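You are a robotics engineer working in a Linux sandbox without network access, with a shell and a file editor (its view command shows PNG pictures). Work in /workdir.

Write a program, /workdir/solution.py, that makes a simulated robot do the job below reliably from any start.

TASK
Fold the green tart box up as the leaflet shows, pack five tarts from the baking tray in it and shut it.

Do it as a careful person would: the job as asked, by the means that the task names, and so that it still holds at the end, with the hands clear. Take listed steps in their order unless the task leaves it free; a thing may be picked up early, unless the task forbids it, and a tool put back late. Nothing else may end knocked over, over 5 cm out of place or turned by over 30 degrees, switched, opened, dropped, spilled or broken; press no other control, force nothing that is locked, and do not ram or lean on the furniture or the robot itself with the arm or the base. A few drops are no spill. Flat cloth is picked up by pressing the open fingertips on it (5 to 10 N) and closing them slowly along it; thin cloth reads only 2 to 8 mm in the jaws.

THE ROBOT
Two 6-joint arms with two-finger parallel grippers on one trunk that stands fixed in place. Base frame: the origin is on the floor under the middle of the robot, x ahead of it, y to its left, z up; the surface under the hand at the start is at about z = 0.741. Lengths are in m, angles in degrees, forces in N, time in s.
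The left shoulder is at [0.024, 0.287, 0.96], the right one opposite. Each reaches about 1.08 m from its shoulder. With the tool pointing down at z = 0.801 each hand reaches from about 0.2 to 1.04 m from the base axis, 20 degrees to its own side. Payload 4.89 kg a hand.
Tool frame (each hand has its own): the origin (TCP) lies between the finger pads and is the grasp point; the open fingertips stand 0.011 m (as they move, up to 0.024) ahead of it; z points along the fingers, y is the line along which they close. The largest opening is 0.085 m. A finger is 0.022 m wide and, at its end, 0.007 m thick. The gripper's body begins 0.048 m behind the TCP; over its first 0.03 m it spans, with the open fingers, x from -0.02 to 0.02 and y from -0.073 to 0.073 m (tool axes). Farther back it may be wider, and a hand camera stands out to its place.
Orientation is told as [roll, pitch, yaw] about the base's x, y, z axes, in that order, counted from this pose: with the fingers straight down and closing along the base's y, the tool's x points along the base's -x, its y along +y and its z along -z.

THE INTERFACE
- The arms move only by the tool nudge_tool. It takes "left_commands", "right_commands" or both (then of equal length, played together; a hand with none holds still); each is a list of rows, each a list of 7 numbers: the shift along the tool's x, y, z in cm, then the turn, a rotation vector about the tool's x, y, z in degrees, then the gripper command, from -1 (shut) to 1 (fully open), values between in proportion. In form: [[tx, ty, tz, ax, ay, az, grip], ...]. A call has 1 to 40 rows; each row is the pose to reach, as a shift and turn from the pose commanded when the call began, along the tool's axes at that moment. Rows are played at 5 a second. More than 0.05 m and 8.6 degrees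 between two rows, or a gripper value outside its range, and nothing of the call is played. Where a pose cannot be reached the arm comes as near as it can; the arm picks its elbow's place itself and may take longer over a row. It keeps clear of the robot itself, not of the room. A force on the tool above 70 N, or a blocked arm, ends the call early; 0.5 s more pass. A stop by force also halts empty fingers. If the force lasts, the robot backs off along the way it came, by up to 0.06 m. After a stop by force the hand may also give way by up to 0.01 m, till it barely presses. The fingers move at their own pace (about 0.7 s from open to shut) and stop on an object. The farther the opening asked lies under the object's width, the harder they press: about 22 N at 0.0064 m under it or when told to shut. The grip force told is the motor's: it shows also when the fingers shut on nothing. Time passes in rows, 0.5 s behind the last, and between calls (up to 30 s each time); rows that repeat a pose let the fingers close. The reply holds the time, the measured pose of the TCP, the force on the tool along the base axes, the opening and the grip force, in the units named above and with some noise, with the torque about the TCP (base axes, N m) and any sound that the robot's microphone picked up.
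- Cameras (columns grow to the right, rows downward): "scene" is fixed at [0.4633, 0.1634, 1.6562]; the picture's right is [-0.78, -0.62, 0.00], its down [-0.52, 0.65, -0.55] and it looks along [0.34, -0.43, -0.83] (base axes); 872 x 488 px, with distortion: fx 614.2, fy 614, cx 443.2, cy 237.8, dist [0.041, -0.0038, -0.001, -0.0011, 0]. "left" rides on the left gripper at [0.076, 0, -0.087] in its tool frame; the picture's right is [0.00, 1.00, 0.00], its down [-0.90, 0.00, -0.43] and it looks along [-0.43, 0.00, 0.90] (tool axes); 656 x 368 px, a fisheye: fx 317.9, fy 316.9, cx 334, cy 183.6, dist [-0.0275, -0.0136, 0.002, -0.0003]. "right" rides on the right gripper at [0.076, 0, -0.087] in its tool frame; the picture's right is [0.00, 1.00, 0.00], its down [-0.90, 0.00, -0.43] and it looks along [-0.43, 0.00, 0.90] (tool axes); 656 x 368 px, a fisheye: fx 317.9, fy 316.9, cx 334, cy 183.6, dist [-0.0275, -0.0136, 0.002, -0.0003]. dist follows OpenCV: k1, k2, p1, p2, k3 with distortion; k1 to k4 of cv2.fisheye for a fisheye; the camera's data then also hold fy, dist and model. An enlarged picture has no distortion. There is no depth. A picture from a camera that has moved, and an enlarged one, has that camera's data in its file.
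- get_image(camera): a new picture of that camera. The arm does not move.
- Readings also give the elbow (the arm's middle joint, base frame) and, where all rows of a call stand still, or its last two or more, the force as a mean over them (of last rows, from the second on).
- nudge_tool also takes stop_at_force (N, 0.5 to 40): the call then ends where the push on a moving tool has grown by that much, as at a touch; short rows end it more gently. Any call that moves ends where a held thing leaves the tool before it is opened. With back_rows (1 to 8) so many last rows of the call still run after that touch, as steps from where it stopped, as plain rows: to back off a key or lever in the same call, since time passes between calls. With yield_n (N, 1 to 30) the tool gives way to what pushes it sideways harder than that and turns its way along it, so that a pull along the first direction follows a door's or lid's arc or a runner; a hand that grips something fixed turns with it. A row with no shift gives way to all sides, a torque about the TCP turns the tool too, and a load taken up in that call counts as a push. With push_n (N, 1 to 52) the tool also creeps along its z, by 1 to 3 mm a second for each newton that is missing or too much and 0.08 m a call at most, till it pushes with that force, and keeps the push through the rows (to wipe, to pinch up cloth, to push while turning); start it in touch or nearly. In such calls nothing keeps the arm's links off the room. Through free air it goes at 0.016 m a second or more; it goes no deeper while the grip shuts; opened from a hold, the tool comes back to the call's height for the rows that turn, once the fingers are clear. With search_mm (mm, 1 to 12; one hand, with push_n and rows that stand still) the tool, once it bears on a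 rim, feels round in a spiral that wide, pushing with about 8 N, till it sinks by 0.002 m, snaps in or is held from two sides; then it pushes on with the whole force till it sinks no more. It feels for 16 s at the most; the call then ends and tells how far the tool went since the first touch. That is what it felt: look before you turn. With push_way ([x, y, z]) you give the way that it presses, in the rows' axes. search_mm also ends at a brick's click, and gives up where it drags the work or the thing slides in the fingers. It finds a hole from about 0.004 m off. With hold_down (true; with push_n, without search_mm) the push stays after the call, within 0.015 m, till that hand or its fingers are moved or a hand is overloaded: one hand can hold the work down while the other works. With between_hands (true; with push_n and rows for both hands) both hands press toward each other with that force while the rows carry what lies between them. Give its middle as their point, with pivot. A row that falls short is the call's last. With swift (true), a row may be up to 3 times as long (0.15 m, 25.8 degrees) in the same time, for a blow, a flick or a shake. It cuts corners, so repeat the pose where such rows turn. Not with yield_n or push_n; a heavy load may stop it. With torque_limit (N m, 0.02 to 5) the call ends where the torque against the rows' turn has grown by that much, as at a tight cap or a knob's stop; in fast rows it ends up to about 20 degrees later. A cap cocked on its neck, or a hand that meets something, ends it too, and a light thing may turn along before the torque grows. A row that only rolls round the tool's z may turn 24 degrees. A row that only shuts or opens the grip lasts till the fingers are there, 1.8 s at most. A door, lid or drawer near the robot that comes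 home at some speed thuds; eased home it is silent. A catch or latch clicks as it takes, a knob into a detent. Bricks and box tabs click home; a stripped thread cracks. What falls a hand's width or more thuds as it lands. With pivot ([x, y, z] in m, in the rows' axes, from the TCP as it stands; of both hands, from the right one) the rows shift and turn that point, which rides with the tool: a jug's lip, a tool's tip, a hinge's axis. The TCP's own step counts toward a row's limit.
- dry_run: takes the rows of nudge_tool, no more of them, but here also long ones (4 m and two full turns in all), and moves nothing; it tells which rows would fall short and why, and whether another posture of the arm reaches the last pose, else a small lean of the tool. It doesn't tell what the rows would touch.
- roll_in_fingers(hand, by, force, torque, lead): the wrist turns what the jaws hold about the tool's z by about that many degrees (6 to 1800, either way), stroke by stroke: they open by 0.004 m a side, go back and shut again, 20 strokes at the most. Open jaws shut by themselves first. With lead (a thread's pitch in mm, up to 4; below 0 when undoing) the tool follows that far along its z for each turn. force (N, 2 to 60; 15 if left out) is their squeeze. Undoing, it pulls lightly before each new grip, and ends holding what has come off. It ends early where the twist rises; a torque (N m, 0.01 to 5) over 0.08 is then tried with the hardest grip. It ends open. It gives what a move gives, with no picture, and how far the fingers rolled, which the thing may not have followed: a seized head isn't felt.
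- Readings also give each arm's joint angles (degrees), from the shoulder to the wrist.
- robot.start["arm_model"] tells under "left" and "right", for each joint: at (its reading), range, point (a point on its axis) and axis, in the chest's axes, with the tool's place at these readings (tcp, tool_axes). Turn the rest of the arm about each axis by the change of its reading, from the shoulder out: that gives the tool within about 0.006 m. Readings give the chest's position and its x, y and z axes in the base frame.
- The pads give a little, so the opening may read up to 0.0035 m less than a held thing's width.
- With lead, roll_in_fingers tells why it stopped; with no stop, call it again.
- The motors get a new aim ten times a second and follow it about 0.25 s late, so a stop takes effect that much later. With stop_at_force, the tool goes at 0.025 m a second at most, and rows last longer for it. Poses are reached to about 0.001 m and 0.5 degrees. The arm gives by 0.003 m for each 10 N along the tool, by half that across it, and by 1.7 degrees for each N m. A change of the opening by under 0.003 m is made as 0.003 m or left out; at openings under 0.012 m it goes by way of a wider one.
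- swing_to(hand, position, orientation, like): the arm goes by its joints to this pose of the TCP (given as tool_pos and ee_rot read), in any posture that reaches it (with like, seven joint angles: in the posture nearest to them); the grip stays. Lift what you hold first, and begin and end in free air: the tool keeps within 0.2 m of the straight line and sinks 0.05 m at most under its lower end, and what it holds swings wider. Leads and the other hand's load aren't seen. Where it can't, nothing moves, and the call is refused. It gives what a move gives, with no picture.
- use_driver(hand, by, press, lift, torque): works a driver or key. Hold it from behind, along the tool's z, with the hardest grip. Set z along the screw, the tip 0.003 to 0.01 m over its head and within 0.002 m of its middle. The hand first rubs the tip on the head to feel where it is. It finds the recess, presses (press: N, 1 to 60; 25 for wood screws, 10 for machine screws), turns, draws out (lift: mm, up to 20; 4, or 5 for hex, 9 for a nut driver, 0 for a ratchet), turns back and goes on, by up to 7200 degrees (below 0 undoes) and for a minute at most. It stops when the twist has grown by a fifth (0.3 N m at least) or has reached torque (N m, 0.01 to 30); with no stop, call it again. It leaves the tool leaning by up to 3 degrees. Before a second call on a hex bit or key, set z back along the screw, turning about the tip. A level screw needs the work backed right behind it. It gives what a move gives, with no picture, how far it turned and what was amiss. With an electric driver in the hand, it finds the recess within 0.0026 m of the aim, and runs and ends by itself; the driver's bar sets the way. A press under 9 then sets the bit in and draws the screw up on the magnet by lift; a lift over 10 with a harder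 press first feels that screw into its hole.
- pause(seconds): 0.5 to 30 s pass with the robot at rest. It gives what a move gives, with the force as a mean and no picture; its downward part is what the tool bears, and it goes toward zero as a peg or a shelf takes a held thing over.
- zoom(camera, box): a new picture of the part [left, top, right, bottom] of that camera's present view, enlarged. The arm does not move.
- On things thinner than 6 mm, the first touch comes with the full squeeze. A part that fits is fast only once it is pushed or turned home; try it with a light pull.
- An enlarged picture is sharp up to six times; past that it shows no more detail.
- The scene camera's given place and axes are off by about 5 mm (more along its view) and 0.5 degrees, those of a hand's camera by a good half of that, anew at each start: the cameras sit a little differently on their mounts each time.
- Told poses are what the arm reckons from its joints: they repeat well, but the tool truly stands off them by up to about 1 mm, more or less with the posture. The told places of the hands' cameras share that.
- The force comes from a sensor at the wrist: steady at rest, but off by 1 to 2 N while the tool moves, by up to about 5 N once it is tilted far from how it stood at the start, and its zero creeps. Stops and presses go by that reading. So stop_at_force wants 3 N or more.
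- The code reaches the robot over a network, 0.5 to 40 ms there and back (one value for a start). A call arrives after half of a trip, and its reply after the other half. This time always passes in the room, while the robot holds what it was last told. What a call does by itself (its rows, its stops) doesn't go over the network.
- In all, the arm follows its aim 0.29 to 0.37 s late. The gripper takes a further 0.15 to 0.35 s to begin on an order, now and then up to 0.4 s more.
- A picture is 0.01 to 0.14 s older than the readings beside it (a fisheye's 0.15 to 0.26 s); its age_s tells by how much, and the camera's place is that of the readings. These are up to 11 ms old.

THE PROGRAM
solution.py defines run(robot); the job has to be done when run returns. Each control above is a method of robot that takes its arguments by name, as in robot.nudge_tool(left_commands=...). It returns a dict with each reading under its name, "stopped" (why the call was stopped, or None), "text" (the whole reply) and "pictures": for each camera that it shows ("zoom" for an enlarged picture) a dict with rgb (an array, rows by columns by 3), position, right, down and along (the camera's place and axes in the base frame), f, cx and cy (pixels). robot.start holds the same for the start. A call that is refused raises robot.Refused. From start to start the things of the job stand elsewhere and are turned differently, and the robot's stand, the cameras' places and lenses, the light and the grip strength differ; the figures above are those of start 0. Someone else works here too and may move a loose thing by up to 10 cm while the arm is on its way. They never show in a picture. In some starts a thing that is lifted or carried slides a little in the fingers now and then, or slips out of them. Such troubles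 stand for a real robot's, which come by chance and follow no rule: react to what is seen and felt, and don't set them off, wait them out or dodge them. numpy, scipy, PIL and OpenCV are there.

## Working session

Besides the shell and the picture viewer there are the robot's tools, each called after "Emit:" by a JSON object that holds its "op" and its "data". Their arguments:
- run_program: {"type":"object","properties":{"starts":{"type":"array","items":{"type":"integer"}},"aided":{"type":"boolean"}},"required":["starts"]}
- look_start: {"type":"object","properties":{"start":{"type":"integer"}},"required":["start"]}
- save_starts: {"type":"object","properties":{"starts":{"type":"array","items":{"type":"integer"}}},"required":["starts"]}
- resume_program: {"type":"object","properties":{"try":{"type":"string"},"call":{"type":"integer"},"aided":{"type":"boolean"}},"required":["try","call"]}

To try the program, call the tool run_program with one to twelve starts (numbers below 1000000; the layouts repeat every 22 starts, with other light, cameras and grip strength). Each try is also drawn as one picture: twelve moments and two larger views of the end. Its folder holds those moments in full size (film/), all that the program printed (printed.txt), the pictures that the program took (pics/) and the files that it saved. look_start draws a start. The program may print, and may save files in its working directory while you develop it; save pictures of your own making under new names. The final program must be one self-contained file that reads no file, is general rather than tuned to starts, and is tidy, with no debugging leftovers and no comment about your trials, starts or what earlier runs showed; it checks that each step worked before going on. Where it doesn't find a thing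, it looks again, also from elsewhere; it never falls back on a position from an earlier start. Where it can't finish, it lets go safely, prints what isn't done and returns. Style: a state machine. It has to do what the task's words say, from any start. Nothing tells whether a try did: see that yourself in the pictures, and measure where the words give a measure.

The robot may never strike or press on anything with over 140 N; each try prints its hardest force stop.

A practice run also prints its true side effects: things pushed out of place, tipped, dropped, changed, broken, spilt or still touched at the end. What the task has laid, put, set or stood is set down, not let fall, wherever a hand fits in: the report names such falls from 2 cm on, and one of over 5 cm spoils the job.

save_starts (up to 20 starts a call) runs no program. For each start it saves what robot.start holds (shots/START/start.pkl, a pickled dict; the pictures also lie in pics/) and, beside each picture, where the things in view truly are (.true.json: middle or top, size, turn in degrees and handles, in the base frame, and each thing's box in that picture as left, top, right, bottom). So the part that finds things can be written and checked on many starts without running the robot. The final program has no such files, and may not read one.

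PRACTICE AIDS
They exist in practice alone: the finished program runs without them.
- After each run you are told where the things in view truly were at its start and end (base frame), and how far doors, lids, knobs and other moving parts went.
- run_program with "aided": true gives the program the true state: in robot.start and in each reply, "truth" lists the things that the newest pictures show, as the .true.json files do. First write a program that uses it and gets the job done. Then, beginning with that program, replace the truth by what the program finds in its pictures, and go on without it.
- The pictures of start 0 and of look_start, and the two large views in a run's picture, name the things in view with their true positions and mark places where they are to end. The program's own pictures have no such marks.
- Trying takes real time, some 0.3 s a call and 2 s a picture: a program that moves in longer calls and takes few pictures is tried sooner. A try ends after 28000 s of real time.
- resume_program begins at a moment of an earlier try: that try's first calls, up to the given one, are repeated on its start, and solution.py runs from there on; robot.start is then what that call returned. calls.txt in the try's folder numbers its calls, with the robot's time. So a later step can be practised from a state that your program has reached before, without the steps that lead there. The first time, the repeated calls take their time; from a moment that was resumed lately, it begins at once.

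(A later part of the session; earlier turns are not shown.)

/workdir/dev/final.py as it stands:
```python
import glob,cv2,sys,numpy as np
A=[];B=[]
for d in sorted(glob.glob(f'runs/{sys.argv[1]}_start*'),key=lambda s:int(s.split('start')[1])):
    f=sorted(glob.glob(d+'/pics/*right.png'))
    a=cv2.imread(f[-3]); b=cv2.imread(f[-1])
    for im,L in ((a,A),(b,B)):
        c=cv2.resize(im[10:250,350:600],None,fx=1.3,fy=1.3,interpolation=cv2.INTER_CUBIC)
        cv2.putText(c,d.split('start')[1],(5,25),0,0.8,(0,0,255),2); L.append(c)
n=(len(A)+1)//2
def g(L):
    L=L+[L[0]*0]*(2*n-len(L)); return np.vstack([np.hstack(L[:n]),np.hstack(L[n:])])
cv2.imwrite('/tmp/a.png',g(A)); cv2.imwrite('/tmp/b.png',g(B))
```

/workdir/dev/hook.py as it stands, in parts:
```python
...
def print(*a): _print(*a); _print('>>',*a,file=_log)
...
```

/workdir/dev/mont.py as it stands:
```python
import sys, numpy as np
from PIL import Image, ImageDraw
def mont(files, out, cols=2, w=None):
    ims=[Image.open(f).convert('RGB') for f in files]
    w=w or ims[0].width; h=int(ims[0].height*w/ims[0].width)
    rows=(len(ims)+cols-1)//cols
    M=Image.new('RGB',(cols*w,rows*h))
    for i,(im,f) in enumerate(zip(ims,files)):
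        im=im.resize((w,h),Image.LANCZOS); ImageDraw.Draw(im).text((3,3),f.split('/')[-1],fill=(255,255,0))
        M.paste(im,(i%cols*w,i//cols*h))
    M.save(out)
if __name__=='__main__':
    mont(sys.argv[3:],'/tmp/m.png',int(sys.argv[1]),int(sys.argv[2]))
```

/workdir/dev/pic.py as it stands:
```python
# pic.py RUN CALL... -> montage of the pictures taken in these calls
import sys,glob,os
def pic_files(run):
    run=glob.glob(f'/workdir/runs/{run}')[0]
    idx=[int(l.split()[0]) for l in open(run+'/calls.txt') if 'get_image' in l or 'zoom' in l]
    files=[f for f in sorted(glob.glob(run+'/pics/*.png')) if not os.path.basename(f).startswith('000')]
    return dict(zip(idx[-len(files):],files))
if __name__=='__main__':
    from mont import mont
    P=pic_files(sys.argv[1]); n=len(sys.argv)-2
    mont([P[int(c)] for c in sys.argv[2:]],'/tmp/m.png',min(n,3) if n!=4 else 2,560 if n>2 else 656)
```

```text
start 41: the program ran to its end; ended at 866 s after 381 calls; force stops 0; side effects: none; picture: runs/087_start41/film.png
truly, at the start (base frame, m): green tart box middle [0.722, -0.211, 0.735], turned 163.0 degrees; tart middle [0.893, 0.21, 0.748], turned -85.0 degrees; green tart box inside top [0.721, -0.212, 0.736], turned 163.0 degrees; tart middle [0.934, 0.15, 0.748], turned -135.0 degrees; tart middle [0.955, 0.252, 0.748], turned 175.0 degrees; tart middle [0.873, 0.108, 0.748], turned -35.0 degrees; tart middle [0.996, 0.193, 0.748], turned 125.0 degrees; green tart box back wall middle [0.687, -0.323, 0.735], turned to -0.0 degrees (shut 90.0, open 0.0); green tart box right back ear middle [0.58, -0.29, 0.735], turned to 0.0 degrees (shut 90.0, open 0.0); green tart box right side middle [0.614, -0.178, 0.735], turned to -0.0 degrees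 (shut 90.0, open 0.0); green tart box left back ear middle [0.795, -0.355, 0.735], turned to 0.0 degrees (shut 90.0, open 0.0); green tart box lid middle [0.655, -0.43, 0.735], turned to -0.0 degrees (shut 90.0, open 0.0); green tart box left side middle [0.829, -0.243, 0.735], turned to -0.0 degrees (shut 90.0, open 0.0); green tart box right lid wing middle [0.556, -0.403, 0.735], turned to 0.0 degrees (shut 90.0, open 0.0); green tart box front wall middle [0.756, -0.099, 0.735], turned to -0.0 degrees (shut 90.0, open 0.0); green tart box right front ear middle [0.649, -0.066, 0.735], turned to -0.0 degrees (shut 90.0, open 0.0)
truly, at the end (base frame, m): green tart box inside top [0.673, -0.159, 0.736], turned -177.0 degrees; green tart box wall top middle [0.669, -0.069, 0.786], turned to 86.3 degrees (shut 90.0, open 0.0); green tart box back wall middle [0.678, -0.25, 0.761], turned to 88.0 degrees (shut 90.0, open 0.0); green tart box front wall middle [0.669, -0.065, 0.761], turned to 89.4 degrees (shut 90.0, open 0.0); green tart box lid middle [0.673, -0.164, 0.784], turned to 93.2 degrees (shut 90.0, open 0.0); green tart box inner wall middle [0.669, -0.073, 0.761], turned to 92.8 degrees (shut 90.0, open 0.0); green tart box lid flap middle [0.669, -0.077, 0.761], turned to 86.6 degrees (shut 90.0, open 0.0); green tart box left side middle [0.76, -0.153, 0.761], turned to 89.4 degrees (shut 90.0, open 0.0); green tart box right lid wing middle [0.593, -0.165, 0.764], turned to 96.3 degrees (shut 90.0, open 0.0); green tart box right side middle [0.586, -0.161, 0.761], turned to 89.4 degrees (shut 90.0, open 0.0); baking tray middle [0.914, 0.18, 0.738], turned 125.0 degrees; leaflet middle [1.1, -0.296, 0.866], turned -102.0 degrees
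truly, parts that move: green tart box back wall turns from 90 (shut) to 0 (open) degrees: -0 at the start, -0.1 to 90.5 on the way, 88 at the end; green tart box right back ear turns from 90 (shut) to 0 (open) degrees: 0 at the start, -58.7 to 152.2 on the way, 89.5 at the end; green tart box right side turns from 90 (shut) to 0 (open) degrees: -0 at the start, -0 to 154.8 on the way, 89.4 at the end; green tart box left back ear turns from 90 (shut) to 0 (open) degrees: 0 at the start, -48.6 to 150 on the way, 89.5 at the end; green tart box lid turns from 90 (shut) to 0 (open) degrees: -0 at the start, -1.5 to 93.3 on the way, 93.2 at the end; green tart box left side turns from 90 (shut) to 0 (open) degrees: -0 at the start, -0 to 152 on the way, 89.4 at the end; green tart box right lid wing turns from 90 (shut) to 0 (open) degrees: 0 at the start, 0 to 164.9 on the way, 96.3 at the end; green tart box front wall turns from 90 (shut) to 0 (open) degrees: -0 at the start, -0 to 90.5 on the way, 89.4 at the end
Done: the box is folded, holds five tarts and is shut.

start 44: the program ran to its end; ended at 893 s after 412 calls; force stops 0; side effects: none; picture: runs/087_start44/film.png
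truly, at the start (base frame, m): green tart box middle [0.733, -0.329, 0.742], turned -160.0 degrees; tart middle [0.866, 0.014, 0.756], turned -3.0 degrees; green tart box inside top [0.733, -0.331, 0.744], turned -160.0 degrees; tart middle [0.939, -0.002, 0.756], turned 97.0 degrees; tart middle [0.85, -0.056, 0.756], turned 47.0 degrees; tart middle [0.793, 0.031, 0.756], turned -103.0 degrees; tart middle [0.777, -0.04, 0.756], turned -53.0 degrees; green tart box right front ear middle [0.587, -0.257, 0.742], turned to -0.0 degrees (shut 90.0, open 0.0); green tart box right side middle [0.627, -0.368, 0.742], turned to 0.0 degrees (shut 90.0, open 0.0); green tart box front wall middle [0.692, -0.219, 0.742], turned to -0.0 degrees (shut 90.0, open 0.0); green tart box wall top middle [0.682, -0.192, 0.742], turned to -0.0 degrees (shut 90.0, open 0.0); green tart box inner wall middle [0.673, -0.165, 0.742], turned to 0.0 degrees (shut 90.0, open 0.0); green tart box right back ear middle [0.668, -0.477, 0.742], turned to 0.0 degrees (shut 90.0, open 0.0); green tart box left front ear middle [0.798, -0.18, 0.742], turned to -0.0 degrees (shut 90.0, open 0.0); green tart box back wall middle [0.773, -0.439, 0.742], turned to -0.0 degrees (shut 90.0, open 0.0); green tart box left side middle [0.838, -0.291, 0.742], turned to 0.0 degrees (shut 90.0, open 0.0)
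truly, at the end (base frame, m): green tart box inside top [0.691, -0.227, 0.744], turned -176.0 degrees; green tart box wall top middle [0.684, -0.137, 0.794], turned to 84.3 degrees (shut 90.0, open 0.0); green tart box back wall middle [0.698, -0.317, 0.768], turned to 89.6 degrees (shut 90.0, open 0.0); green tart box front wall middle [0.684, -0.134, 0.768], turned to 89.5 degrees (shut 90.0, open 0.0); green tart box inner wall middle [0.685, -0.141, 0.769], turned to 94.8 degrees (shut 90.0, open 0.0); green tart box lid middle [0.691, -0.231, 0.791], turned to 91.5 degrees (shut 90.0, open 0.0); green tart box lid flap middle [0.685, -0.145, 0.769], turned to 88.6 degrees (shut 90.0, open 0.0); green tart box left side middle [0.777, -0.219, 0.768], turned to 89.3 degrees (shut 90.0, open 0.0); baking tray middle [0.858, -0.021, 0.746], turned -103.0 degrees; green tart box right lid wing middle [0.611, -0.234, 0.772], turned to 96.1 degrees (shut 90.0, open 0.0); green tart box right side middle [0.604, -0.232, 0.768], turned to 89.3 degrees (shut 90.0, open 0.0); leaflet middle [1.13, -0.363, 0.873], turned -99.0 degrees
truly, parts that move: green tart box right front ear turns from 90 (shut) to 0 (open) degrees: -0 at the start, -59 to 152.1 on the way, 89.6 at the end; green tart box right side turns from 90 (shut) to 0 (open) degrees: 0 at the start, 0 to 154.9 on the way, 89.3 at the end; green tart box front wall turns from 90 (shut) to 0 (open) degrees: -0 at the start, -0 to 90.6 on the way, 89.5 at the end; green tart box wall top turns from 90 (shut) to 0 (open) degrees: -0 at the start, -0.1 to 97.8 on the way, 84.3 at the end; green tart box inner wall turns from 90 (shut) to 0 (open) degrees: 0 at the start, 0 to 109 on the way, 94.8 at the end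; green tart box right back ear turns from 90 (shut) to 0 (open) degrees: 0 at the start, -59 to 152.7 on the way, 89.6 at the end; green tart box left front ear turns from 90 (shut) to 0 (open) degrees: -0 at the start, -41.3 to 152.3 on the way, 89.6 at the end; green tart box back wall turns from 90 (shut) to 0 (open) degrees: -0 at the start, -0.1 to 90.5 on the way, 89.6 at the end
Done: the box is folded, holds five tarts and is shut.

start 46: the program ran to its end; ended at 884 s after 407 calls; force stops 0; side effects: none; picture: runs/087_start46/film.png
truly, at the start (base frame, m): green tart box middle [0.695, -0.361, 0.748], turned 176.0 degrees; tart middle [0.752, 0.046, 0.761], turned -95.0 degrees; green tart box inside top [0.694, -0.363, 0.749], turned 176.0 degrees; tart middle [0.715, -0.051, 0.761], turned -45.0 degrees; tart middle [0.82, 0.078, 0.761], turned 165.0 degrees; tart middle [0.85, 0.013, 0.761], turned 115.0 degrees; tart middle [0.782, -0.019, 0.761], turned -145.0 degrees; baking tray middle [0.767, 0.013, 0.751], turned 115.0 degrees; green tart box right front ear middle [0.591, -0.236, 0.748], turned to -0.0 degrees (shut 90.0, open 0.0); green tart box right side middle [0.583, -0.353, 0.748], turned to 0.0 degrees (shut 90.0, open 0.0); green tart box front wall middle [0.703, -0.244, 0.748], turned to -0.0 degrees (shut 90.0, open 0.0); green tart box wall top middle [0.705, -0.216, 0.748], turned to -0.0 degrees (shut 90.0, open 0.0); green tart box inner wall middle [0.707, -0.187, 0.748], turned to 0.0 degrees (shut 90.0, open 0.0); green tart box right back ear middle [0.574, -0.47, 0.748], turned to 0.0 degrees (shut 90.0, open 0.0); green tart box back wall middle [0.686, -0.478, 0.748], turned to -0.0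 degrees (shut 90.0, open 0.0); green tart box left front ear middle [0.815, -0.252, 0.748], turned to -0.0 degrees (shut 90.0, open 0.0)
truly, at the end (base frame, m): green tart box inside top [0.657, -0.234, 0.749], turned 174.0 degrees; green tart box wall top middle [0.666, -0.144, 0.799], turned to 84.5 degrees (shut 90.0, open 0.0); green tart box back wall middle [0.648, -0.324, 0.774], turned to 89.5 degrees (shut 90.0, open 0.0); green tart box front wall middle [0.666, -0.141, 0.774], turned to 89.5 degrees (shut 90.0, open 0.0); green tart box inner wall middle [0.665, -0.148, 0.774], turned to 94.7 degrees (shut 90.0, open 0.0); green tart box lid middle [0.656, -0.238, 0.797], turned to 91.9 degrees (shut 90.0, open 0.0); green tart box lid flap middle [0.665, -0.152, 0.774], turned to 88.3 degrees (shut 90.0, open 0.0); green tart box right back ear middle [0.59, -0.314, 0.774], turned to 89.6 degrees (shut 90.0, open 0.0); baking tray middle [0.767, 0.013, 0.751], turned 115.0 degrees; green tart box left side middle [0.743, -0.241, 0.774], turned to 89.4 degrees (shut 90.0, open 0.0); green tart box right lid wing middle [0.577, -0.227, 0.777], turned to 97.1 degrees (shut 90.0, open 0.0); green tart box right side middle [0.571, -0.224, 0.774], turned to 89.4 degrees (shut 90.0, open 0.0); leaflet middle [0.991, -0.325, 0.879], turned -97.0 degrees
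truly, parts that move: green tart box right front ear turns from 90 (shut) to 0 (open) degrees: -0 at the start, -58.5 to 150.5 on the way, 89.6 at the end; green tart box right side turns from 90 (shut) to 0 (open) degrees: 0 at the start, 0 to 154.8 on the way, 89.4 at the end; green tart box front wall turns from 90 (shut) to 0 (open) degrees: -0 at the start, -0 to 90.5 on the way, 89.5 at the end; green tart box wall top turns from 90 (shut) to 0 (open) degrees: -0 at the start, -0.5 to 97.8 on the way, 84.5 at the end; green tart box inner wall turns from 90 (shut) to 0 (open) degrees: 0 at the start, 0 to 108.4 on the way, 94.7 at the end; green tart box right back ear turns from 90 (shut) to 0 (open) degrees: 0 at the start, -58.5 to 151.2 on the way, 89.6 at the end; green tart box back wall turns from 90 (shut) to 0 (open) degrees: -0 at the start, -0.1 to 90.5 on the way, 89.5 at the end; green tart box left front ear turns from 90 (shut) to 0 (open) degrees: -0 at the start, -52.6 to 153.2 on the way, 89.6 at the end
Done: the box is folded, holds five tarts and is shut.

start 49: the program ran to its end; ended at 836 s after 380 calls; force stops 0; side effects: none; picture: runs/087_start49/film.png
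truly, at the start (base frame, m): green tart box middle [0.722, -0.215, 0.742], turned 175.0 degrees; tart middle [0.882, 0.172, 0.755], turned 86.0 degrees; green tart box inside top [0.722, -0.217, 0.743], turned 175.0 degrees; tart middle [0.784, 0.136, 0.755], turned 36.0 degrees; tart middle [0.744, 0.232, 0.755], turned -114.0 degrees; tart middle [0.715, 0.166, 0.755], turned -64.0 degrees; tart middle [0.813, 0.202, 0.755], turned -14.0 degrees; green tart box right side middle [0.61, -0.205, 0.742], turned to -0.0 degrees (shut 90.0, open 0.0); green tart box right front ear middle [0.62, -0.088, 0.742], turned to -0.0 degrees (shut 90.0, open 0.0); green tart box front wall middle [0.732, -0.098, 0.742], turned to -0.0 degrees (shut 90.0, open 0.0); green tart box wall top middle [0.734, -0.069, 0.742], turned to -0.0 degrees (shut 90.0, open 0.0); green tart box right back ear middle [0.6, -0.322, 0.742], turned to 0.0 degrees (shut 90.0, open 0.0); green tart box inner wall middle [0.736, -0.041, 0.742], turned to 0.0 degrees (shut 90.0, open 0.0); green tart box back wall middle [0.712, -0.332, 0.742], turned to -0.0 degrees (shut 90.0, open 0.0); green tart box left side middle [0.833, -0.224, 0.742], turned to 0.0 degrees (shut 90.0, open 0.0); green tart box left front ear middle [0.843, -0.107, 0.742], turned to -0.0 degrees (shut 90.0, open 0.0)
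truly, at the end (base frame, m): green tart box inside top [0.691, -0.158, 0.743], turned -179.0 degrees; green tart box wall top middle [0.689, -0.068, 0.793], turned to 85.1 degrees (shut 90.0, open 0.0); green tart box back wall middle [0.692, -0.249, 0.767], turned to 88.9 degrees (shut 90.0, open 0.0); green tart box front wall middle [0.689, -0.065, 0.767], turned to 89.5 degrees (shut 90.0, open 0.0); green tart box inner wall middle [0.689, -0.072, 0.768], turned to 94.1 degrees (shut 90.0, open 0.0); green tart box lid flap middle [0.689, -0.076, 0.769], turned to 87.9 degrees (shut 90.0, open 0.0); green tart box lid middle [0.691, -0.163, 0.791], turned to 92.1 degrees (shut 90.0, open 0.0); green tart box left side middle [0.777, -0.155, 0.767], turned to 89.3 degrees (shut 90.0, open 0.0); baking tray middle [0.798, 0.169, 0.745], turned -114.0 degrees; green tart box right lid wing middle [0.611, -0.161, 0.771], turned to 95.7 degrees (shut 90.0, open 0.0); green tart box right side middle [0.604, -0.158, 0.767], turned to 89.3 degrees (shut 90.0, open 0.0); leaflet middle [1.08, -0.132, 0.873], turned -81.0 degrees
truly, parts that move: green tart box right side turns from 90 (shut) to 0 (open) degrees: -0 at the start, -0 to 153.5 on the way, 89.3 at the end; green tart box right front ear turns from 90 (shut) to 0 (open) degrees: -0 at the start, -54.4 to 151.6 on the way, 89.6 at the end; green tart box front wall turns from 90 (shut) to 0 (open) degrees: -0 at the start, -0 to 90.5 on the way, 89.5 at the end; green tart box wall top turns from 90 (shut) to 0 (open) degrees: -0 at the start, -0.6 to 97.9 on the way, 85.1 at the end; green tart box right back ear turns from 90 (shut) to 0 (open) degrees: 0 at the start, -54.3 to 152.6 on the way, 89.5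 at the end; green tart box inner wall turns from 90 (shut) to 0 (open) degrees: 0 at the start, 0 to 108.9 on the way, 94.1 at the end; green tart box back wall turns from 90 (shut) to 0 (open) degrees: -0 at the start, -0.1 to 90.5 on the way, 88.9 at the end; green tart box left side turns from 90 (shut) to 0 (open) degrees: 0 at the start, 0 to 152.7 on the way, 89.3 at the end
Done: the box is folded, holds five tarts and is shut.

start 51: the program ran to its end; ended at 890 s after 406 calls; force stops 0; side effects: none; picture: runs/087_start51/film.png
truly, at the start (base frame, m): green tart box middle [0.816, -0.181, 0.742], turned -167.0 degrees; tart middle [0.804, 0.097, 0.756], turned 108.0 degrees; green tart box inside top [0.817, -0.183, 0.744], turned -167.0 degrees; tart middle [0.71, 0.143, 0.756], turned -102.0 degrees; tart middle [0.782, 0.166, 0.756], turned 158.0 degrees; tart middle [0.732, 0.074, 0.756], turned -152.0 degrees; tart middle [0.661, 0.051, 0.756], turned -52.0 degrees; green tart box right back ear middle [0.733, -0.32, 0.742], turned to 0.0 degrees (shut 90.0, open 0.0); green tart box right side middle [0.707, -0.206, 0.742], turned to 0.0 degrees (shut 90.0, open 0.0); green tart box right lid wing middle [0.768, -0.431, 0.742], turned to 0.0 degrees (shut 90.0, open 0.0); green tart box back wall middle [0.842, -0.296, 0.742], turned to -0.0 degrees (shut 90.0, open 0.0); green tart box lid middle [0.867, -0.405, 0.742], turned to 0.0 degrees (shut 90.0, open 0.0); green tart box right front ear middle [0.681, -0.091, 0.742], turned to -0.0 degrees (shut 90.0, open 0.0); green tart box left back ear middle [0.951, -0.271, 0.742], turned to 0.0 degrees (shut 90.0, open 0.0); baking tray middle [0.721, 0.108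, 0.746], turned 108.0 degrees; green tart box lid flap middle [0.891, -0.51, 0.742], turned to 0.0 degrees (shut 90.0, open 0.0)
truly, at the end (base frame, m): green tart box inside top [0.674, -0.154, 0.744], turned -174.0 degrees; green tart box wall top middle [0.665, -0.064, 0.794], turned to 84.7 degrees (shut 90.0, open 0.0); green tart box back wall middle [0.684, -0.244, 0.768], turned to 88.2 degrees (shut 90.0, open 0.0); green tart box front wall middle [0.664, -0.061, 0.768], turned to 89.5 degrees (shut 90.0, open 0.0); green tart box inner wall middle [0.665, -0.068, 0.769], turned to 94.5 degrees (shut 90.0, open 0.0); green tart box lid middle [0.675, -0.159, 0.792], turned to 92.8 degrees (shut 90.0, open 0.0); green tart box lid flap middle [0.666, -0.072, 0.769], turned to 87.0 degrees (shut 90.0, open 0.0); baking tray middle [0.721, 0.108, 0.746], turned 108.0 degrees; green tart box left side middle [0.76, -0.143, 0.768], turned to 89.4 degrees (shut 90.0, open 0.0); green tart box right lid wing middle [0.595, -0.164, 0.772], turned to 95.3 degrees (shut 90.0, open 0.0); green tart box right side middle [0.588, -0.161, 0.768], turned to 89.4 degrees (shut 90.0, open 0.0); leaflet middle [1.121, -0.245, 0.873], turned -95.0 degrees
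truly, parts that move: green tart box right back ear turns from 90 (shut) to 0 (open) degrees: 0 at the start, -58.7 to 150.8 on the way, 89.5 at the end; green tart box right side turns from 90 (shut) to 0 (open) degrees: 0 at the start, 0 to 154.8 on the way, 89.4 at the end; green tart box right lid wing turns from 90 (shut) to 0 (open) degrees: 0 at the start, 0 to 163 on the way, 95.3 at the end; green tart box back wall turns from 90 (shut) to 0 (open) degrees: -0 at the start, -0.1 to 90.5 on the way, 88.2 at the end; green tart box lid turns from 90 (shut) to 0 (open) degrees: 0 at the start, -1.5 to 92.8 on the way, 92.8 at the end; green tart box right front ear turns from 90 (shut) to 0 (open) degrees: -0 at the start, -58.8 to 150.3 on the way, 89.6 at the end; green tart box left back ear turns from 90 (shut) to 0 (open) degrees: 0 at the start, -51.7 to 149.6 on the way, 89.5 at the end; green tart box lid flap turns from 90 (shut) to 0 (open) degrees: 0 at the start, -1.5 to 118.6 on the way, 87 at the end
Done: the box is folded, holds five tarts and is shut.

start 52: the program ran to its end; ended at 866 s after 392 calls; force stops 0; side effects: none; picture: runs/087_start52/film.png
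truly, at the start (base frame, m): green tart box middle [0.799, -0.149, 0.738], turned 170.0 degrees; tart middle [0.803, 0.127, 0.752], turned 40.0 degrees; green tart box inside top [0.799, -0.151, 0.74], turned 170.0 degrees; tart middle [0.811, 0.23, 0.752], turned -170.0 degrees; tart middle [0.755, 0.184, 0.752], turned 140.0 degrees; tart middle [0.859, 0.173, 0.752], turned 90.0 degrees; tart middle [0.707, 0.242, 0.752], turned -120.0 degrees; green tart box right back ear middle [0.669, -0.246, 0.738], turned to 0.0 degrees (shut 90.0, open 0.0); green tart box right side middle [0.688, -0.131, 0.738], turned to 0.0 degrees (shut 90.0, open 0.0); green tart box right lid wing middle [0.66, -0.362, 0.738], turned to 0.0 degrees (shut 90.0, open 0.0); green tart box back wall middle [0.78, -0.265, 0.738], turned to -0.0 degrees (shut 90.0, open 0.0); green tart box right front ear middle [0.708, -0.015, 0.738], turned to -0.0 degrees (shut 90.0, open 0.0); baking tray middle [0.783, 0.207, 0.742], turned 40.0 degrees; green tart box lid middle [0.761, -0.375, 0.738], turned to 0.0 degrees (shut 90.0, open 0.0); green tart box front wall middle [0.819, -0.034, 0.738], turned to -0.0 degrees (shut 90.0, open 0.0)
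truly, at the end (base frame, m): green tart box middle [0.693, -0.159, 0.738], turned -175.0 degrees; green tart box inside top [0.693, -0.16, 0.74], turned -175.0 degrees; green tart box wall top middle [0.686, -0.07, 0.79], turned to 83.4 degrees (shut 90.0, open 0.0); green tart box back wall middle [0.701, -0.25, 0.764], turned to 89.7 degrees (shut 90.0, open 0.0); green tart box front wall middle [0.685, -0.067, 0.764], turned to 89.5 degrees (shut 90.0, open 0.0); green tart box inner wall middle [0.686, -0.074, 0.765], turned to 95.8 degrees (shut 90.0, open 0.0); green tart box lid middle [0.694, -0.164, 0.787], turned to 91.6 degrees (shut 90.0, open 0.0); green tart box lid flap middle [0.686, -0.078, 0.764], turned to 88.6 degrees (shut 90.0, open 0.0); green tart box right back ear middle [0.643, -0.252, 0.764], turned to 89.6 degrees (shut 90.0, open 0.0); green tart box left side middle [0.78, -0.151, 0.764], turned to 89.4 degrees (shut 90.0, open 0.0); green tart box right lid wing middle [0.614, -0.168, 0.767], turned to 96.9 degrees (shut 90.0, open 0.0); baking tray middle [0.785, 0.208, 0.742], turned 39.0 degrees; green tart box right side middle [0.607, -0.166, 0.764], turned to 89.4 degrees (shut 90.0, open 0.0); leaflet middle [1.126, -0.297, 0.869], turned -77.0 degrees
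truly, parts that move: green tart box right back ear turns from 90 (shut) to 0 (open) degrees: 0 at the start, -52.3 to 151.9 on the way, 89.6 at the end; green tart box right side turns from 90 (shut) to 0 (open) degrees: 0 at the start, 0 to 152.9 on the way, 89.4 at the end; green tart box right lid wing turns from 90 (shut) to 0 (open) degrees: 0 at the start, 0 to 165.8 on the way, 96.9 at the end; green tart box back wall turns from 90 (shut) to 0 (open) degrees: -0 at the start, -0 to 90.5 on the way, 89.7 at the end; green tart box right front ear turns from 90 (shut) to 0 (open) degrees: -0 at the start, -52.3 to 151.7 on the way, 89.6 at the end; green tart box lid turns from 90 (shut) to 0 (open) degrees: 0 at the start, -1.5 to 91.9 on the way, 91.6 at the end; green tart box front wall turns from 90 (shut) to 0 (open) degrees: -0 at the start, -0 to 90.5 on the way, 89.5 at the end; green tart box inner wall turns from 90 (shut) to 0 (open) degrees: 0 at the start, 0 to 108.3 on the way, 95.8 at the end
Done: the box is folded, holds five tarts and is shut.

start 55: the program ran to its end; ended at 942 s after 423 calls; force stops 0; side effects: none; picture: runs/087_start55/film.png
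truly, at the start (base frame, m): green tart box middle [0.826, -0.027, 0.74], turned 175.0 degrees; tart middle [0.843, 0.318, 0.754], turned 122.0 degrees; green tart box inside top [0.826, -0.028, 0.742], turned 175.0 degrees; tart middle [0.78, 0.277, 0.754], turned -138.0 degrees; tart middle [0.741, 0.338, 0.754], turned -88.0 degrees; tart middle [0.717, 0.237, 0.754], turned -38.0 degrees; tart middle [0.805, 0.378, 0.754], turned 172.0 degrees; green tart box right back ear middle [0.704, -0.133, 0.74], turned to 0.0 degrees (shut 90.0, open 0.0); green tart box right side middle [0.714, -0.017, 0.74], turned to 0.0 degrees (shut 90.0, open 0.0); green tart box right lid wing middle [0.704, -0.249, 0.74], turned to 0.0 degrees (shut 90.0, open 0.0); baking tray middle [0.761, 0.308, 0.744], turned 122.0 degrees; green tart box right front ear middle [0.725, 0.1, 0.74], turned to -0.0 degrees (shut 90.0, open 0.0); green tart box back wall middle [0.815, -0.144, 0.74], turned to -0.0 degrees (shut 90.0, open 0.0); green tart box lid middle [0.806, -0.255, 0.74], turned to 0.0 degrees (shut 90.0, open 0.0); green tart box front wall middle [0.836, 0.09, 0.74], turned to -0.0 degrees (shut 90.0, open 0.0); green tart box wall top middle [0.839, 0.119, 0.74], turned to -0.0 degrees (shut 90.0, open 0.0)
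truly, at the end (base frame, m): green tart box inside top [0.699, -0.157, 0.742], turned -173.0 degrees; green tart box wall top middle [0.689, -0.067, 0.791], turned to 86.0 degrees (shut 90.0, open 0.0); green tart box back wall middle [0.71, -0.246, 0.766], turned to 89.1 degrees (shut 90.0, open 0.0); green tart box front wall middle [0.688, -0.064, 0.766], turned to 89.4 degrees (shut 90.0, open 0.0); green tart box inner wall middle [0.689, -0.071, 0.766], turned to 93.1 degrees (shut 90.0, open 0.0); green tart box lid middle [0.7, -0.161, 0.788], turned to 92.6 degrees (shut 90.0, open 0.0); green tart box lid flap middle [0.689, -0.075, 0.765], turned to 87.5 degrees (shut 90.0, open 0.0); green tart box left side middle [0.785, -0.145, 0.766], turned to 89.4 degrees (shut 90.0, open 0.0); green tart box right lid wing middle [0.62, -0.168, 0.769], turned to 96.2 degrees (shut 90.0, open 0.0); green tart box right side middle [0.613, -0.165, 0.766], turned to 89.4 degrees (shut 90.0, open 0.0); baking tray middle [0.761, 0.308, 0.744], turned 122.0 degrees
truly, parts that move: green tart box right back ear turns from 90 (shut) to 0 (open) degrees: 0 at the start, -59.8 to 152.5 on the way, 89.5 at the end; green tart box right side turns from 90 (shut) to 0 (open) degrees: 0 at the start, 0 to 155.2 on the way, 89.4 at the end; green tart box right lid wing turns from 90 (shut) to 0 (open) degrees: 0 at the start, 0 to 164.6 on the way, 96.2 at the end; green tart box right front ear turns from 90 (shut) to 0 (open) degrees: -0 at the start, -59.9 to 150.8 on the way, 89.6 at the end; green tart box back wall turns from 90 (shut) to 0 (open) degrees: -0 at the start, -0.1 to 90.5 on the way, 89.1 at the end; green tart box lid turns from 90 (shut) to 0 (open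) degrees: 0 at the start, -1.5 to 92.6 on the way, 92.6 at the end; green tart box front wall turns from 90 (shut) to 0 (open) degrees: -0 at the start, -0 to 90.6 on the way, 89.4 at the end; green tart box wall top turns from 90 (shut) to 0 (open) degrees: -0 at the start, -0.4 to 98 on the way, 86 at the end
Done: the box is folded, holds five tarts and is shut.

start 58: the program ran to its end; ended at 869 s after 388 calls; force stops 0; side effects: none; picture: runs/087_start58/film.png
truly, at the start (base frame, m): green tart box middle [0.829, -0.179, 0.744], turned 137.0 degrees; tart middle [0.873, 0.108, 0.758], turned 90.0 degrees; green tart box inside top [0.828, -0.18, 0.746], turned 137.0 degrees; tart middle [0.798, 0.108, 0.758], turned -170.0 degrees; tart middle [0.797, 0.18, 0.758], turned -120.0 degrees; tart middle [0.723, 0.107, 0.758], turned -70.0 degrees; tart middle [0.872, 0.18, 0.758], turned 140.0 degrees; green tart box right back ear middle [0.668, -0.187, 0.744], turned to 0.0 degrees (shut 90.0, open 0.0); green tart box right lid wing middle [0.596, -0.279, 0.744], turned to 0.0 degrees (shut 90.0, open 0.0); green tart box right side middle [0.747, -0.102, 0.744], turned to 0.0 degrees (shut 90.0, open 0.0); green tart box back wall middle [0.749, -0.264, 0.744], turned to -0.0 degrees (shut 90.0, open 0.0); green tart box lid middle [0.672, -0.346, 0.744], turned to 0.0 degrees (shut 90.0, open 0.0); green tart box lid flap middle [0.599, -0.424, 0.744], turned to 0.0 degrees (shut 90.0, open 0.0); green tart box right front ear middle [0.828, -0.016, 0.744], turned to -0.0 degrees (shut 90.0, open 0.0); green tart box left lid wing middle [0.745, -0.418, 0.744], turned to 0.0 degrees (shut 90.0, open 0.0); baking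 tray middle [0.797, 0.144, 0.748], turned 90.0 degrees
truly, at the end (base frame, m): green tart box middle [0.686, -0.175, 0.744], turned 175.0 degrees; green tart box inside top [0.686, -0.177, 0.746], turned 175.0 degrees; green tart box wall top middle [0.694, -0.087, 0.796], turned to 86.3 degrees (shut 90.0, open 0.0); green tart box back wall middle [0.678, -0.267, 0.77], turned to 88.3 degrees (shut 90.0, open 0.0); green tart box front wall middle [0.694, -0.084, 0.77], turned to 89.4 degrees (shut 90.0, open 0.0); green tart box inner wall middle [0.693, -0.091, 0.771], turned to 92.8 degrees (shut 90.0, open 0.0); green tart box lid middle [0.685, -0.182, 0.793], turned to 92.9 degrees (shut 90.0, open 0.0); green tart box right back ear middle [0.62, -0.258, 0.77], turned to 89.5 degrees (shut 90.0, open 0.0); green tart box lid flap middle [0.693, -0.095, 0.771], turned to 87.0 degrees (shut 90.0, open 0.0); green tart box right front ear middle [0.637, -0.082, 0.77], turned to 89.6 degrees (shut 90.0, open 0.0); green tart box left side middle [0.772, -0.183, 0.77], turned to 89.4 degrees (shut 90.0, open 0.0); baking tray middle [0.797, 0.144, 0.748], turned 90.0 degrees; green tart box right lid wing middle [0.606, -0.172, 0.774], turned to 95.5 degrees (shut 90.0, open 0.0); green tart box right side middle [0.599, -0.168, 0.77], turned to 89.4 degrees (shut 90.0, open 0.0); leaflet middle [1.071, -0.427, 0.875], turned -97.0 degrees
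truly, parts that move: green tart box right back ear turns from 90 (shut) to 0 (open) degrees: 0 at the start, -52.7 to 151.4 on the way, 89.5 at the end; green tart box right lid wing turns from 90 (shut) to 0 (open) degrees: 0 at the start, 0 to 163.4 on the way, 95.5 at the end; green tart box right side turns from 90 (shut) to 0 (open) degrees: 0 at the start, 0 to 153.1 on the way, 89.4 at the end; green tart box back wall turns from 90 (shut) to 0 (open) degrees: -0 at the start, -0 to 90.5 on the way, 88.3 at the end; green tart box lid turns from 90 (shut) to 0 (open) degrees: 0 at the start, -1.4 to 93 on the way, 92.9 at the end; green tart box lid flap turns from 90 (shut) to 0 (open) degrees: 0 at the start, -0.9 to 118.9 on the way, 87 at the end; green tart box right front ear turns from 90 (shut) to 0 (open) degrees: -0 at the start, -52.7 to 150 on the way, 89.6 at the end; green tart box left lid wing turns from 90 (shut) to 0 (open) degrees: 0 at the start, 0 to 163.5 on the way, 95.5 at the end
Done: the box is folded, holds five tarts and is shut.

start 61: the program ran to its end; ended at 871 s after 389 calls; force stops 0; side effects: none; picture: runs/087_start61/film.png
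truly, at the start (base frame, m): green tart box middle [0.712, -0.378, 0.74], turned -155.0 degrees; tart middle [0.764, -0.002, 0.753], turned -50.0 degrees; green tart box inside top [0.713, -0.379, 0.741], turned -155.0 degrees; tart middle [0.806, -0.097, 0.753], turned 0.0 degrees; tart middle [0.857, 0.044, 0.753], turned 160.0 degrees; tart middle [0.832, -0.026, 0.753], turned -100.0 degrees; tart middle [0.79, 0.069, 0.753], turned -150.0 degrees; green tart box right front ear middle [0.562, -0.317, 0.74], turned to -0.0 degrees (shut 90.0, open 0.0); green tart box right side middle [0.61, -0.424, 0.74], turned to 0.0 degrees (shut 90.0, open 0.0); green tart box front wall middle [0.664, -0.271, 0.74], turned to -0.0 degrees (shut 90.0, open 0.0); green tart box wall top middle [0.652, -0.245, 0.74], turned to -0.0 degrees (shut 90.0, open 0.0); green tart box inner wall middle [0.64, -0.219, 0.74], turned to 0.0 degrees (shut 90.0, open 0.0); green tart box right back ear middle [0.659, -0.531, 0.74], turned to 0.0 degrees (shut 90.0, open 0.0); green tart box back wall middle [0.761, -0.484, 0.74], turned to -0.0 degrees (shut 90.0, open 0.0); green tart box left front ear middle [0.765, -0.224, 0.74], turned to -0.0 degrees (shut 90.0, open 0.0); green tart box left side middle [0.814, -0.331, 0.74], turned to 0.0 degrees (shut 90.0, open 0.0)
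truly, at the end (base frame, m): green tart box inside top [0.668, -0.262, 0.741], turned -178.0 degrees; green tart box wall top middle [0.665, -0.172, 0.791], turned to 86.9 degrees (shut 90.0, open 0.0); green tart box back wall middle [0.67, -0.353, 0.765], turned to 89.3 degrees (shut 90.0, open 0.0); green tart box front wall middle [0.665, -0.169, 0.765], turned to 89.4 degrees (shut 90.0, open 0.0); green tart box inner wall middle [0.665, -0.176, 0.766], turned to 92.3 degrees (shut 90.0, open 0.0); green tart box lid middle [0.668, -0.266, 0.788], turned to 92.4 degrees (shut 90.0, open 0.0); green tart box lid flap middle [0.665, -0.18, 0.765], turned to 87.7 degrees (shut 90.0, open 0.0); baking tray middle [0.798, -0.014, 0.743], turned 160.0 degrees; green tart box left side middle [0.754, -0.258, 0.765], turned to 89.4 degrees (shut 90.0, open 0.0); green tart box right lid wing middle [0.587, -0.266, 0.768], turned to 94.3 degrees (shut 90.0, open 0.0); green tart box right side middle [0.581, -0.263, 0.765], turned to 89.4 degrees (shut 90.0, open 0.0)
truly, parts that move: green tart box right front ear turns from 90 (shut) to 0 (open) degrees: -0 at the start, -55.4 to 150.3 on the way, 89.6 at the end; green tart box right side turns from 90 (shut) to 0 (open) degrees: 0 at the start, 0 to 153.8 on the way, 89.4 at the end; green tart box front wall turns from 90 (shut) to 0 (open) degrees: -0 at the start, -0 to 90.5 on the way, 89.4 at the end; green tart box wall top turns from 90 (shut) to 0 (open) degrees: -0 at the start, -0.3 to 97.9 on the way, 86.9 at the end; green tart box inner wall turns from 90 (shut) to 0 (open) degrees: 0 at the start, 0 to 107.5 on the way, 92.3 at the end; green tart box right back ear turns from 90 (shut) to 0 (open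) degrees: 0 at the start, -55.4 to 152.8 on the way, 89.6 at the end; green tart box back wall turns from 90 (shut) to 0 (open) degrees: -0 at the start, -0.3 to 90.5 on the way, 89.3 at the end; green tart box left front ear turns from 90 (shut) to 0 (open) degrees: -0 at the start, -47.5 to 154.3 on the way, 89.6 at the end
Done: the box is folded, holds five tarts and is shut.
```

```bash
cd /workdir; python3 dev/final.py 087; python3 - <<'EOF'
import sys,re; sys.path.insert(0,'dev')
from pic import pic_files
from mont import mont
files=[]
for s in (37,38,40,41,44,46,49,51,52,55,58,61):
    L=open(f'runs/087_start{s}/calls.txt').read().split('\n')
    t=''.join('i' if 'get_image' in l else 'P' if 'pause' in l else '.' for l in L if l)
    P=pic_files(f'087_start{s}')
    starts=[m.start() for m in re.finditer(r'(?=ii\.i(\.i)*\.\.i)',t) if m.start()>100]
    segs=[t[a:b] for a,b in zip(starts,starts[1:]+[t.rindex('ii..ii')])]
    print(s,len(segs),*segs)
    for a,b in zip(starts,starts[1:]):
        if not t[a:b].endswith('....'):
            ii=[k+1 for k in range(a+2,b) if t[k]=='i']
            files+= [P[ii[0]],P[ii[1]],P[b+4]]
if files: mont(files,'/tmp/m.png',3,520)
print(files)
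EOF
```

```text
37 5 ii.i..i...PPPP.i...... ii.i..i...PPPP.i...... ii.i..i...PPPP.i...... ii.i..i...PPPP.i...... ii.i..i....PPPP..PPPP.i......
38 5 ii.i..i...PPPP.i...... ii.i..i...PPPP.i...... ii.i..i...PPPP.i...... ii.i..i...PPPP.i...... ii.i..i...PPPP.i......
40 5 ii.i..i...PPPP.i...... ii.i..i...PPPP.i...... ii.i..i...PPPP.i...... ii.i..i...PPPP.i...... ii.i..i...PPPP.i......
41 5 ii.i..i...PPPP.i...... ii.i..i...PPPP.i...... ii.i.i..i....PPPP.i...... ii.i..i...PPPP.i...... ii.i.i..i...PPPP.i.......
44 6 ii.i..i....PPPP.i...... ii.i..i...PPPP.iPPPP. ii.i..i...PPPP.i...... ii.i..i...PPPP.i...... ii.i..i...PPPP.i...... ii.i..i...PPPP.i......
46 5 ii.i..i....PPPP.i...... ii.i..i...PPPP.i...... ii.i..i...PPPP.i...... ii.i..i...PPPP.i...... ii.i..i...PPPP.i......
49 5 ii.i..i...PPPP.i...... ii.i..i...PPPP.i...... ii.i..i....PPPP.i...... ii.i..i...PPPP.i...... ii.i..i...PPPP.i......
51 5 ii.i..i...PPPP.i...... ii.i..i....PPPP..PPPP.i...... ii.i..i...PPPP.i...... ii.i..i...PPPP.i...... ii.i..i...PPPP.i......
52 5 ii.i..i....PPPP.i...... ii.i..i....PPPP.i...... ii.i..i...PPPP.i...... ii.i..i...PPPP.i...... ii.i..i...PPPP.i......
55 6 ii.i..i...PPPP.i...... ii.i..i...PPPP.i.PPPP. ii.i..i....PPPP.i...... ii.i..i...PPPP.i...... ii.i..i...PPPP.i...... ii.i..i...PPPP.i.......
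58 5 ii.i..i...PPPP.i...... ii.i..i...PPPP.i...... ii.i..i....PPPP.i...... ii.i..i...PPPP.i...... ii.i..i...PPPP.i......
61 5 ii.i..i...PPPP.i...... ii.i..i...PPPP.i...... ii.i..i...PPPP.i...... ii.i..i...PPPP.i...... ii.i..i...PPPP.i......
['/workdir/runs/087_start44/pics/331_left.png', '/workdir/runs/087_start44/pics/334_left.png', '/workdir/runs/087_start44/pics/353_left.png', '/workdir/runs/087_start55/pics/338_left.png', '/workdir/runs/087_start55/pics/341_left.png', '/workdir/runs/087_start55/pics/361_left.png']
```

View /tmp/a.png

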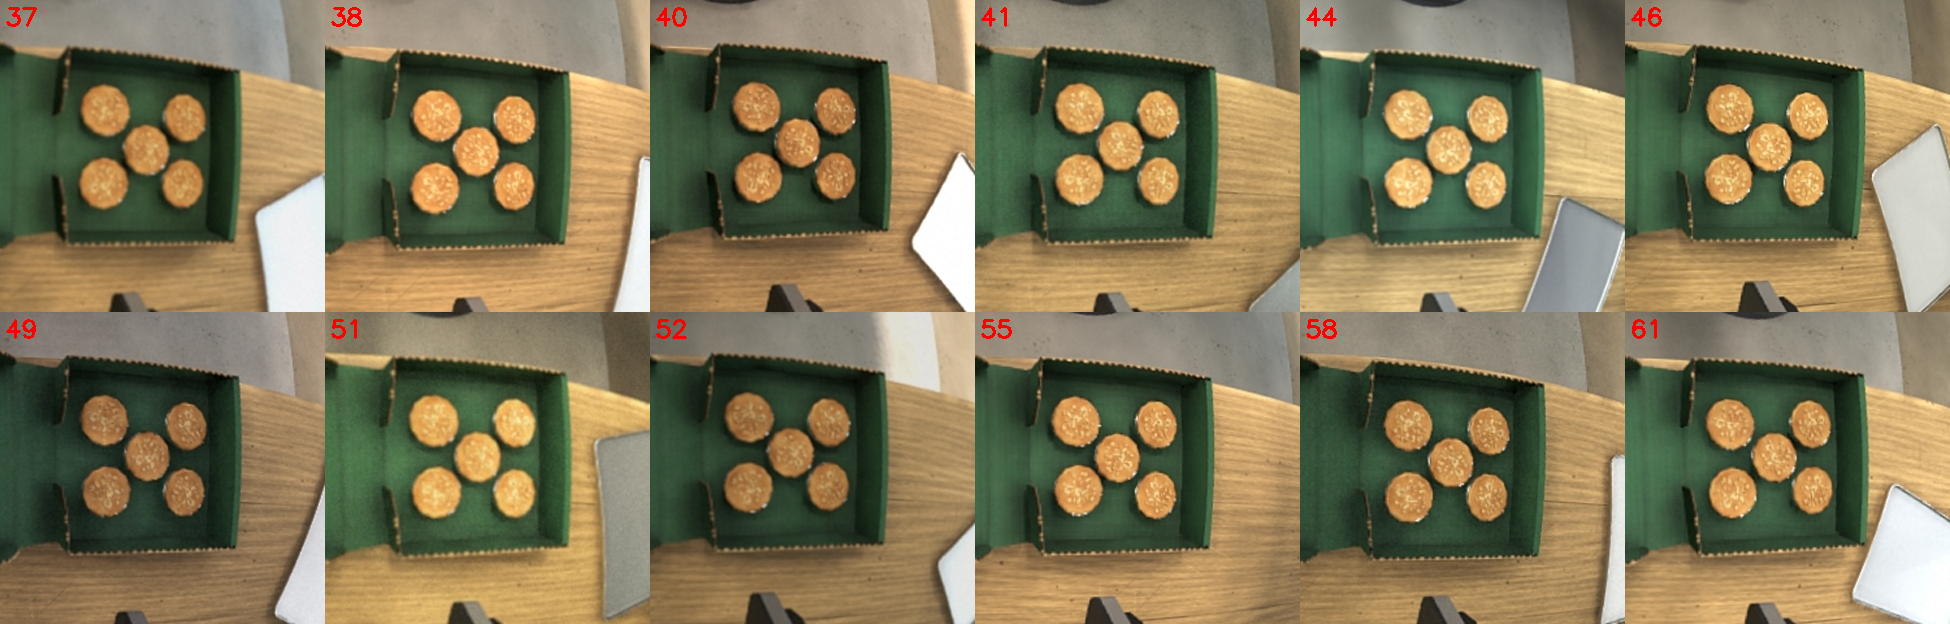

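View /tmp/b.png

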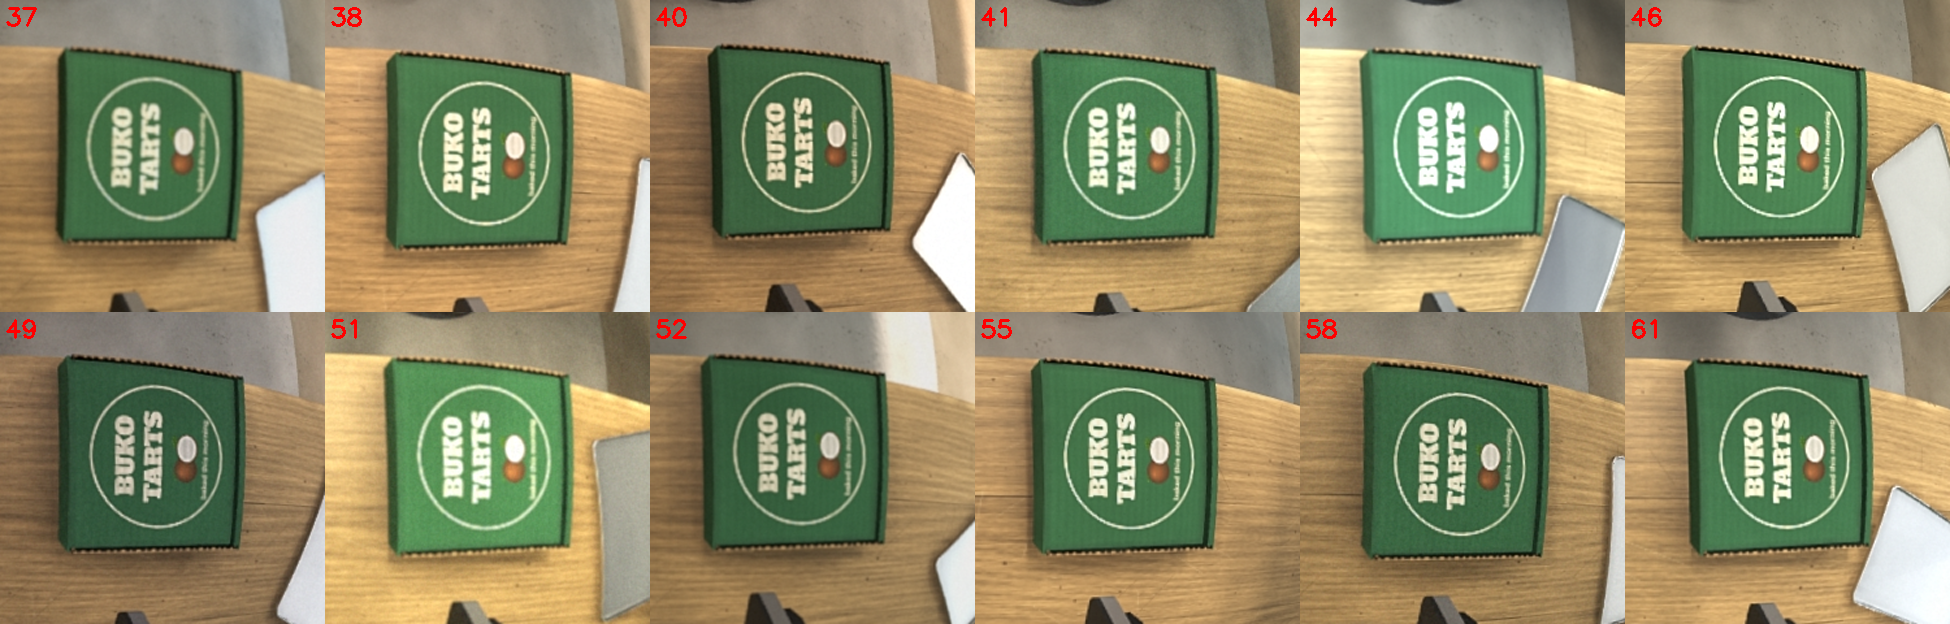

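```bash
cd /workdir && cmp solution.py backup/v5.py && echo same && python3 -m py_compile solution.py && echo compiles && wc -l solution.py && grep -nE "open\(|truth|pickle|imwrite|\.save\(" solution.py; ls -la /tmp/m.png
```

```text
same
compiles
1436 solution.py
-rw-r--r-- 1 agent agent 1506403 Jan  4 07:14 /tmp/m.png
```

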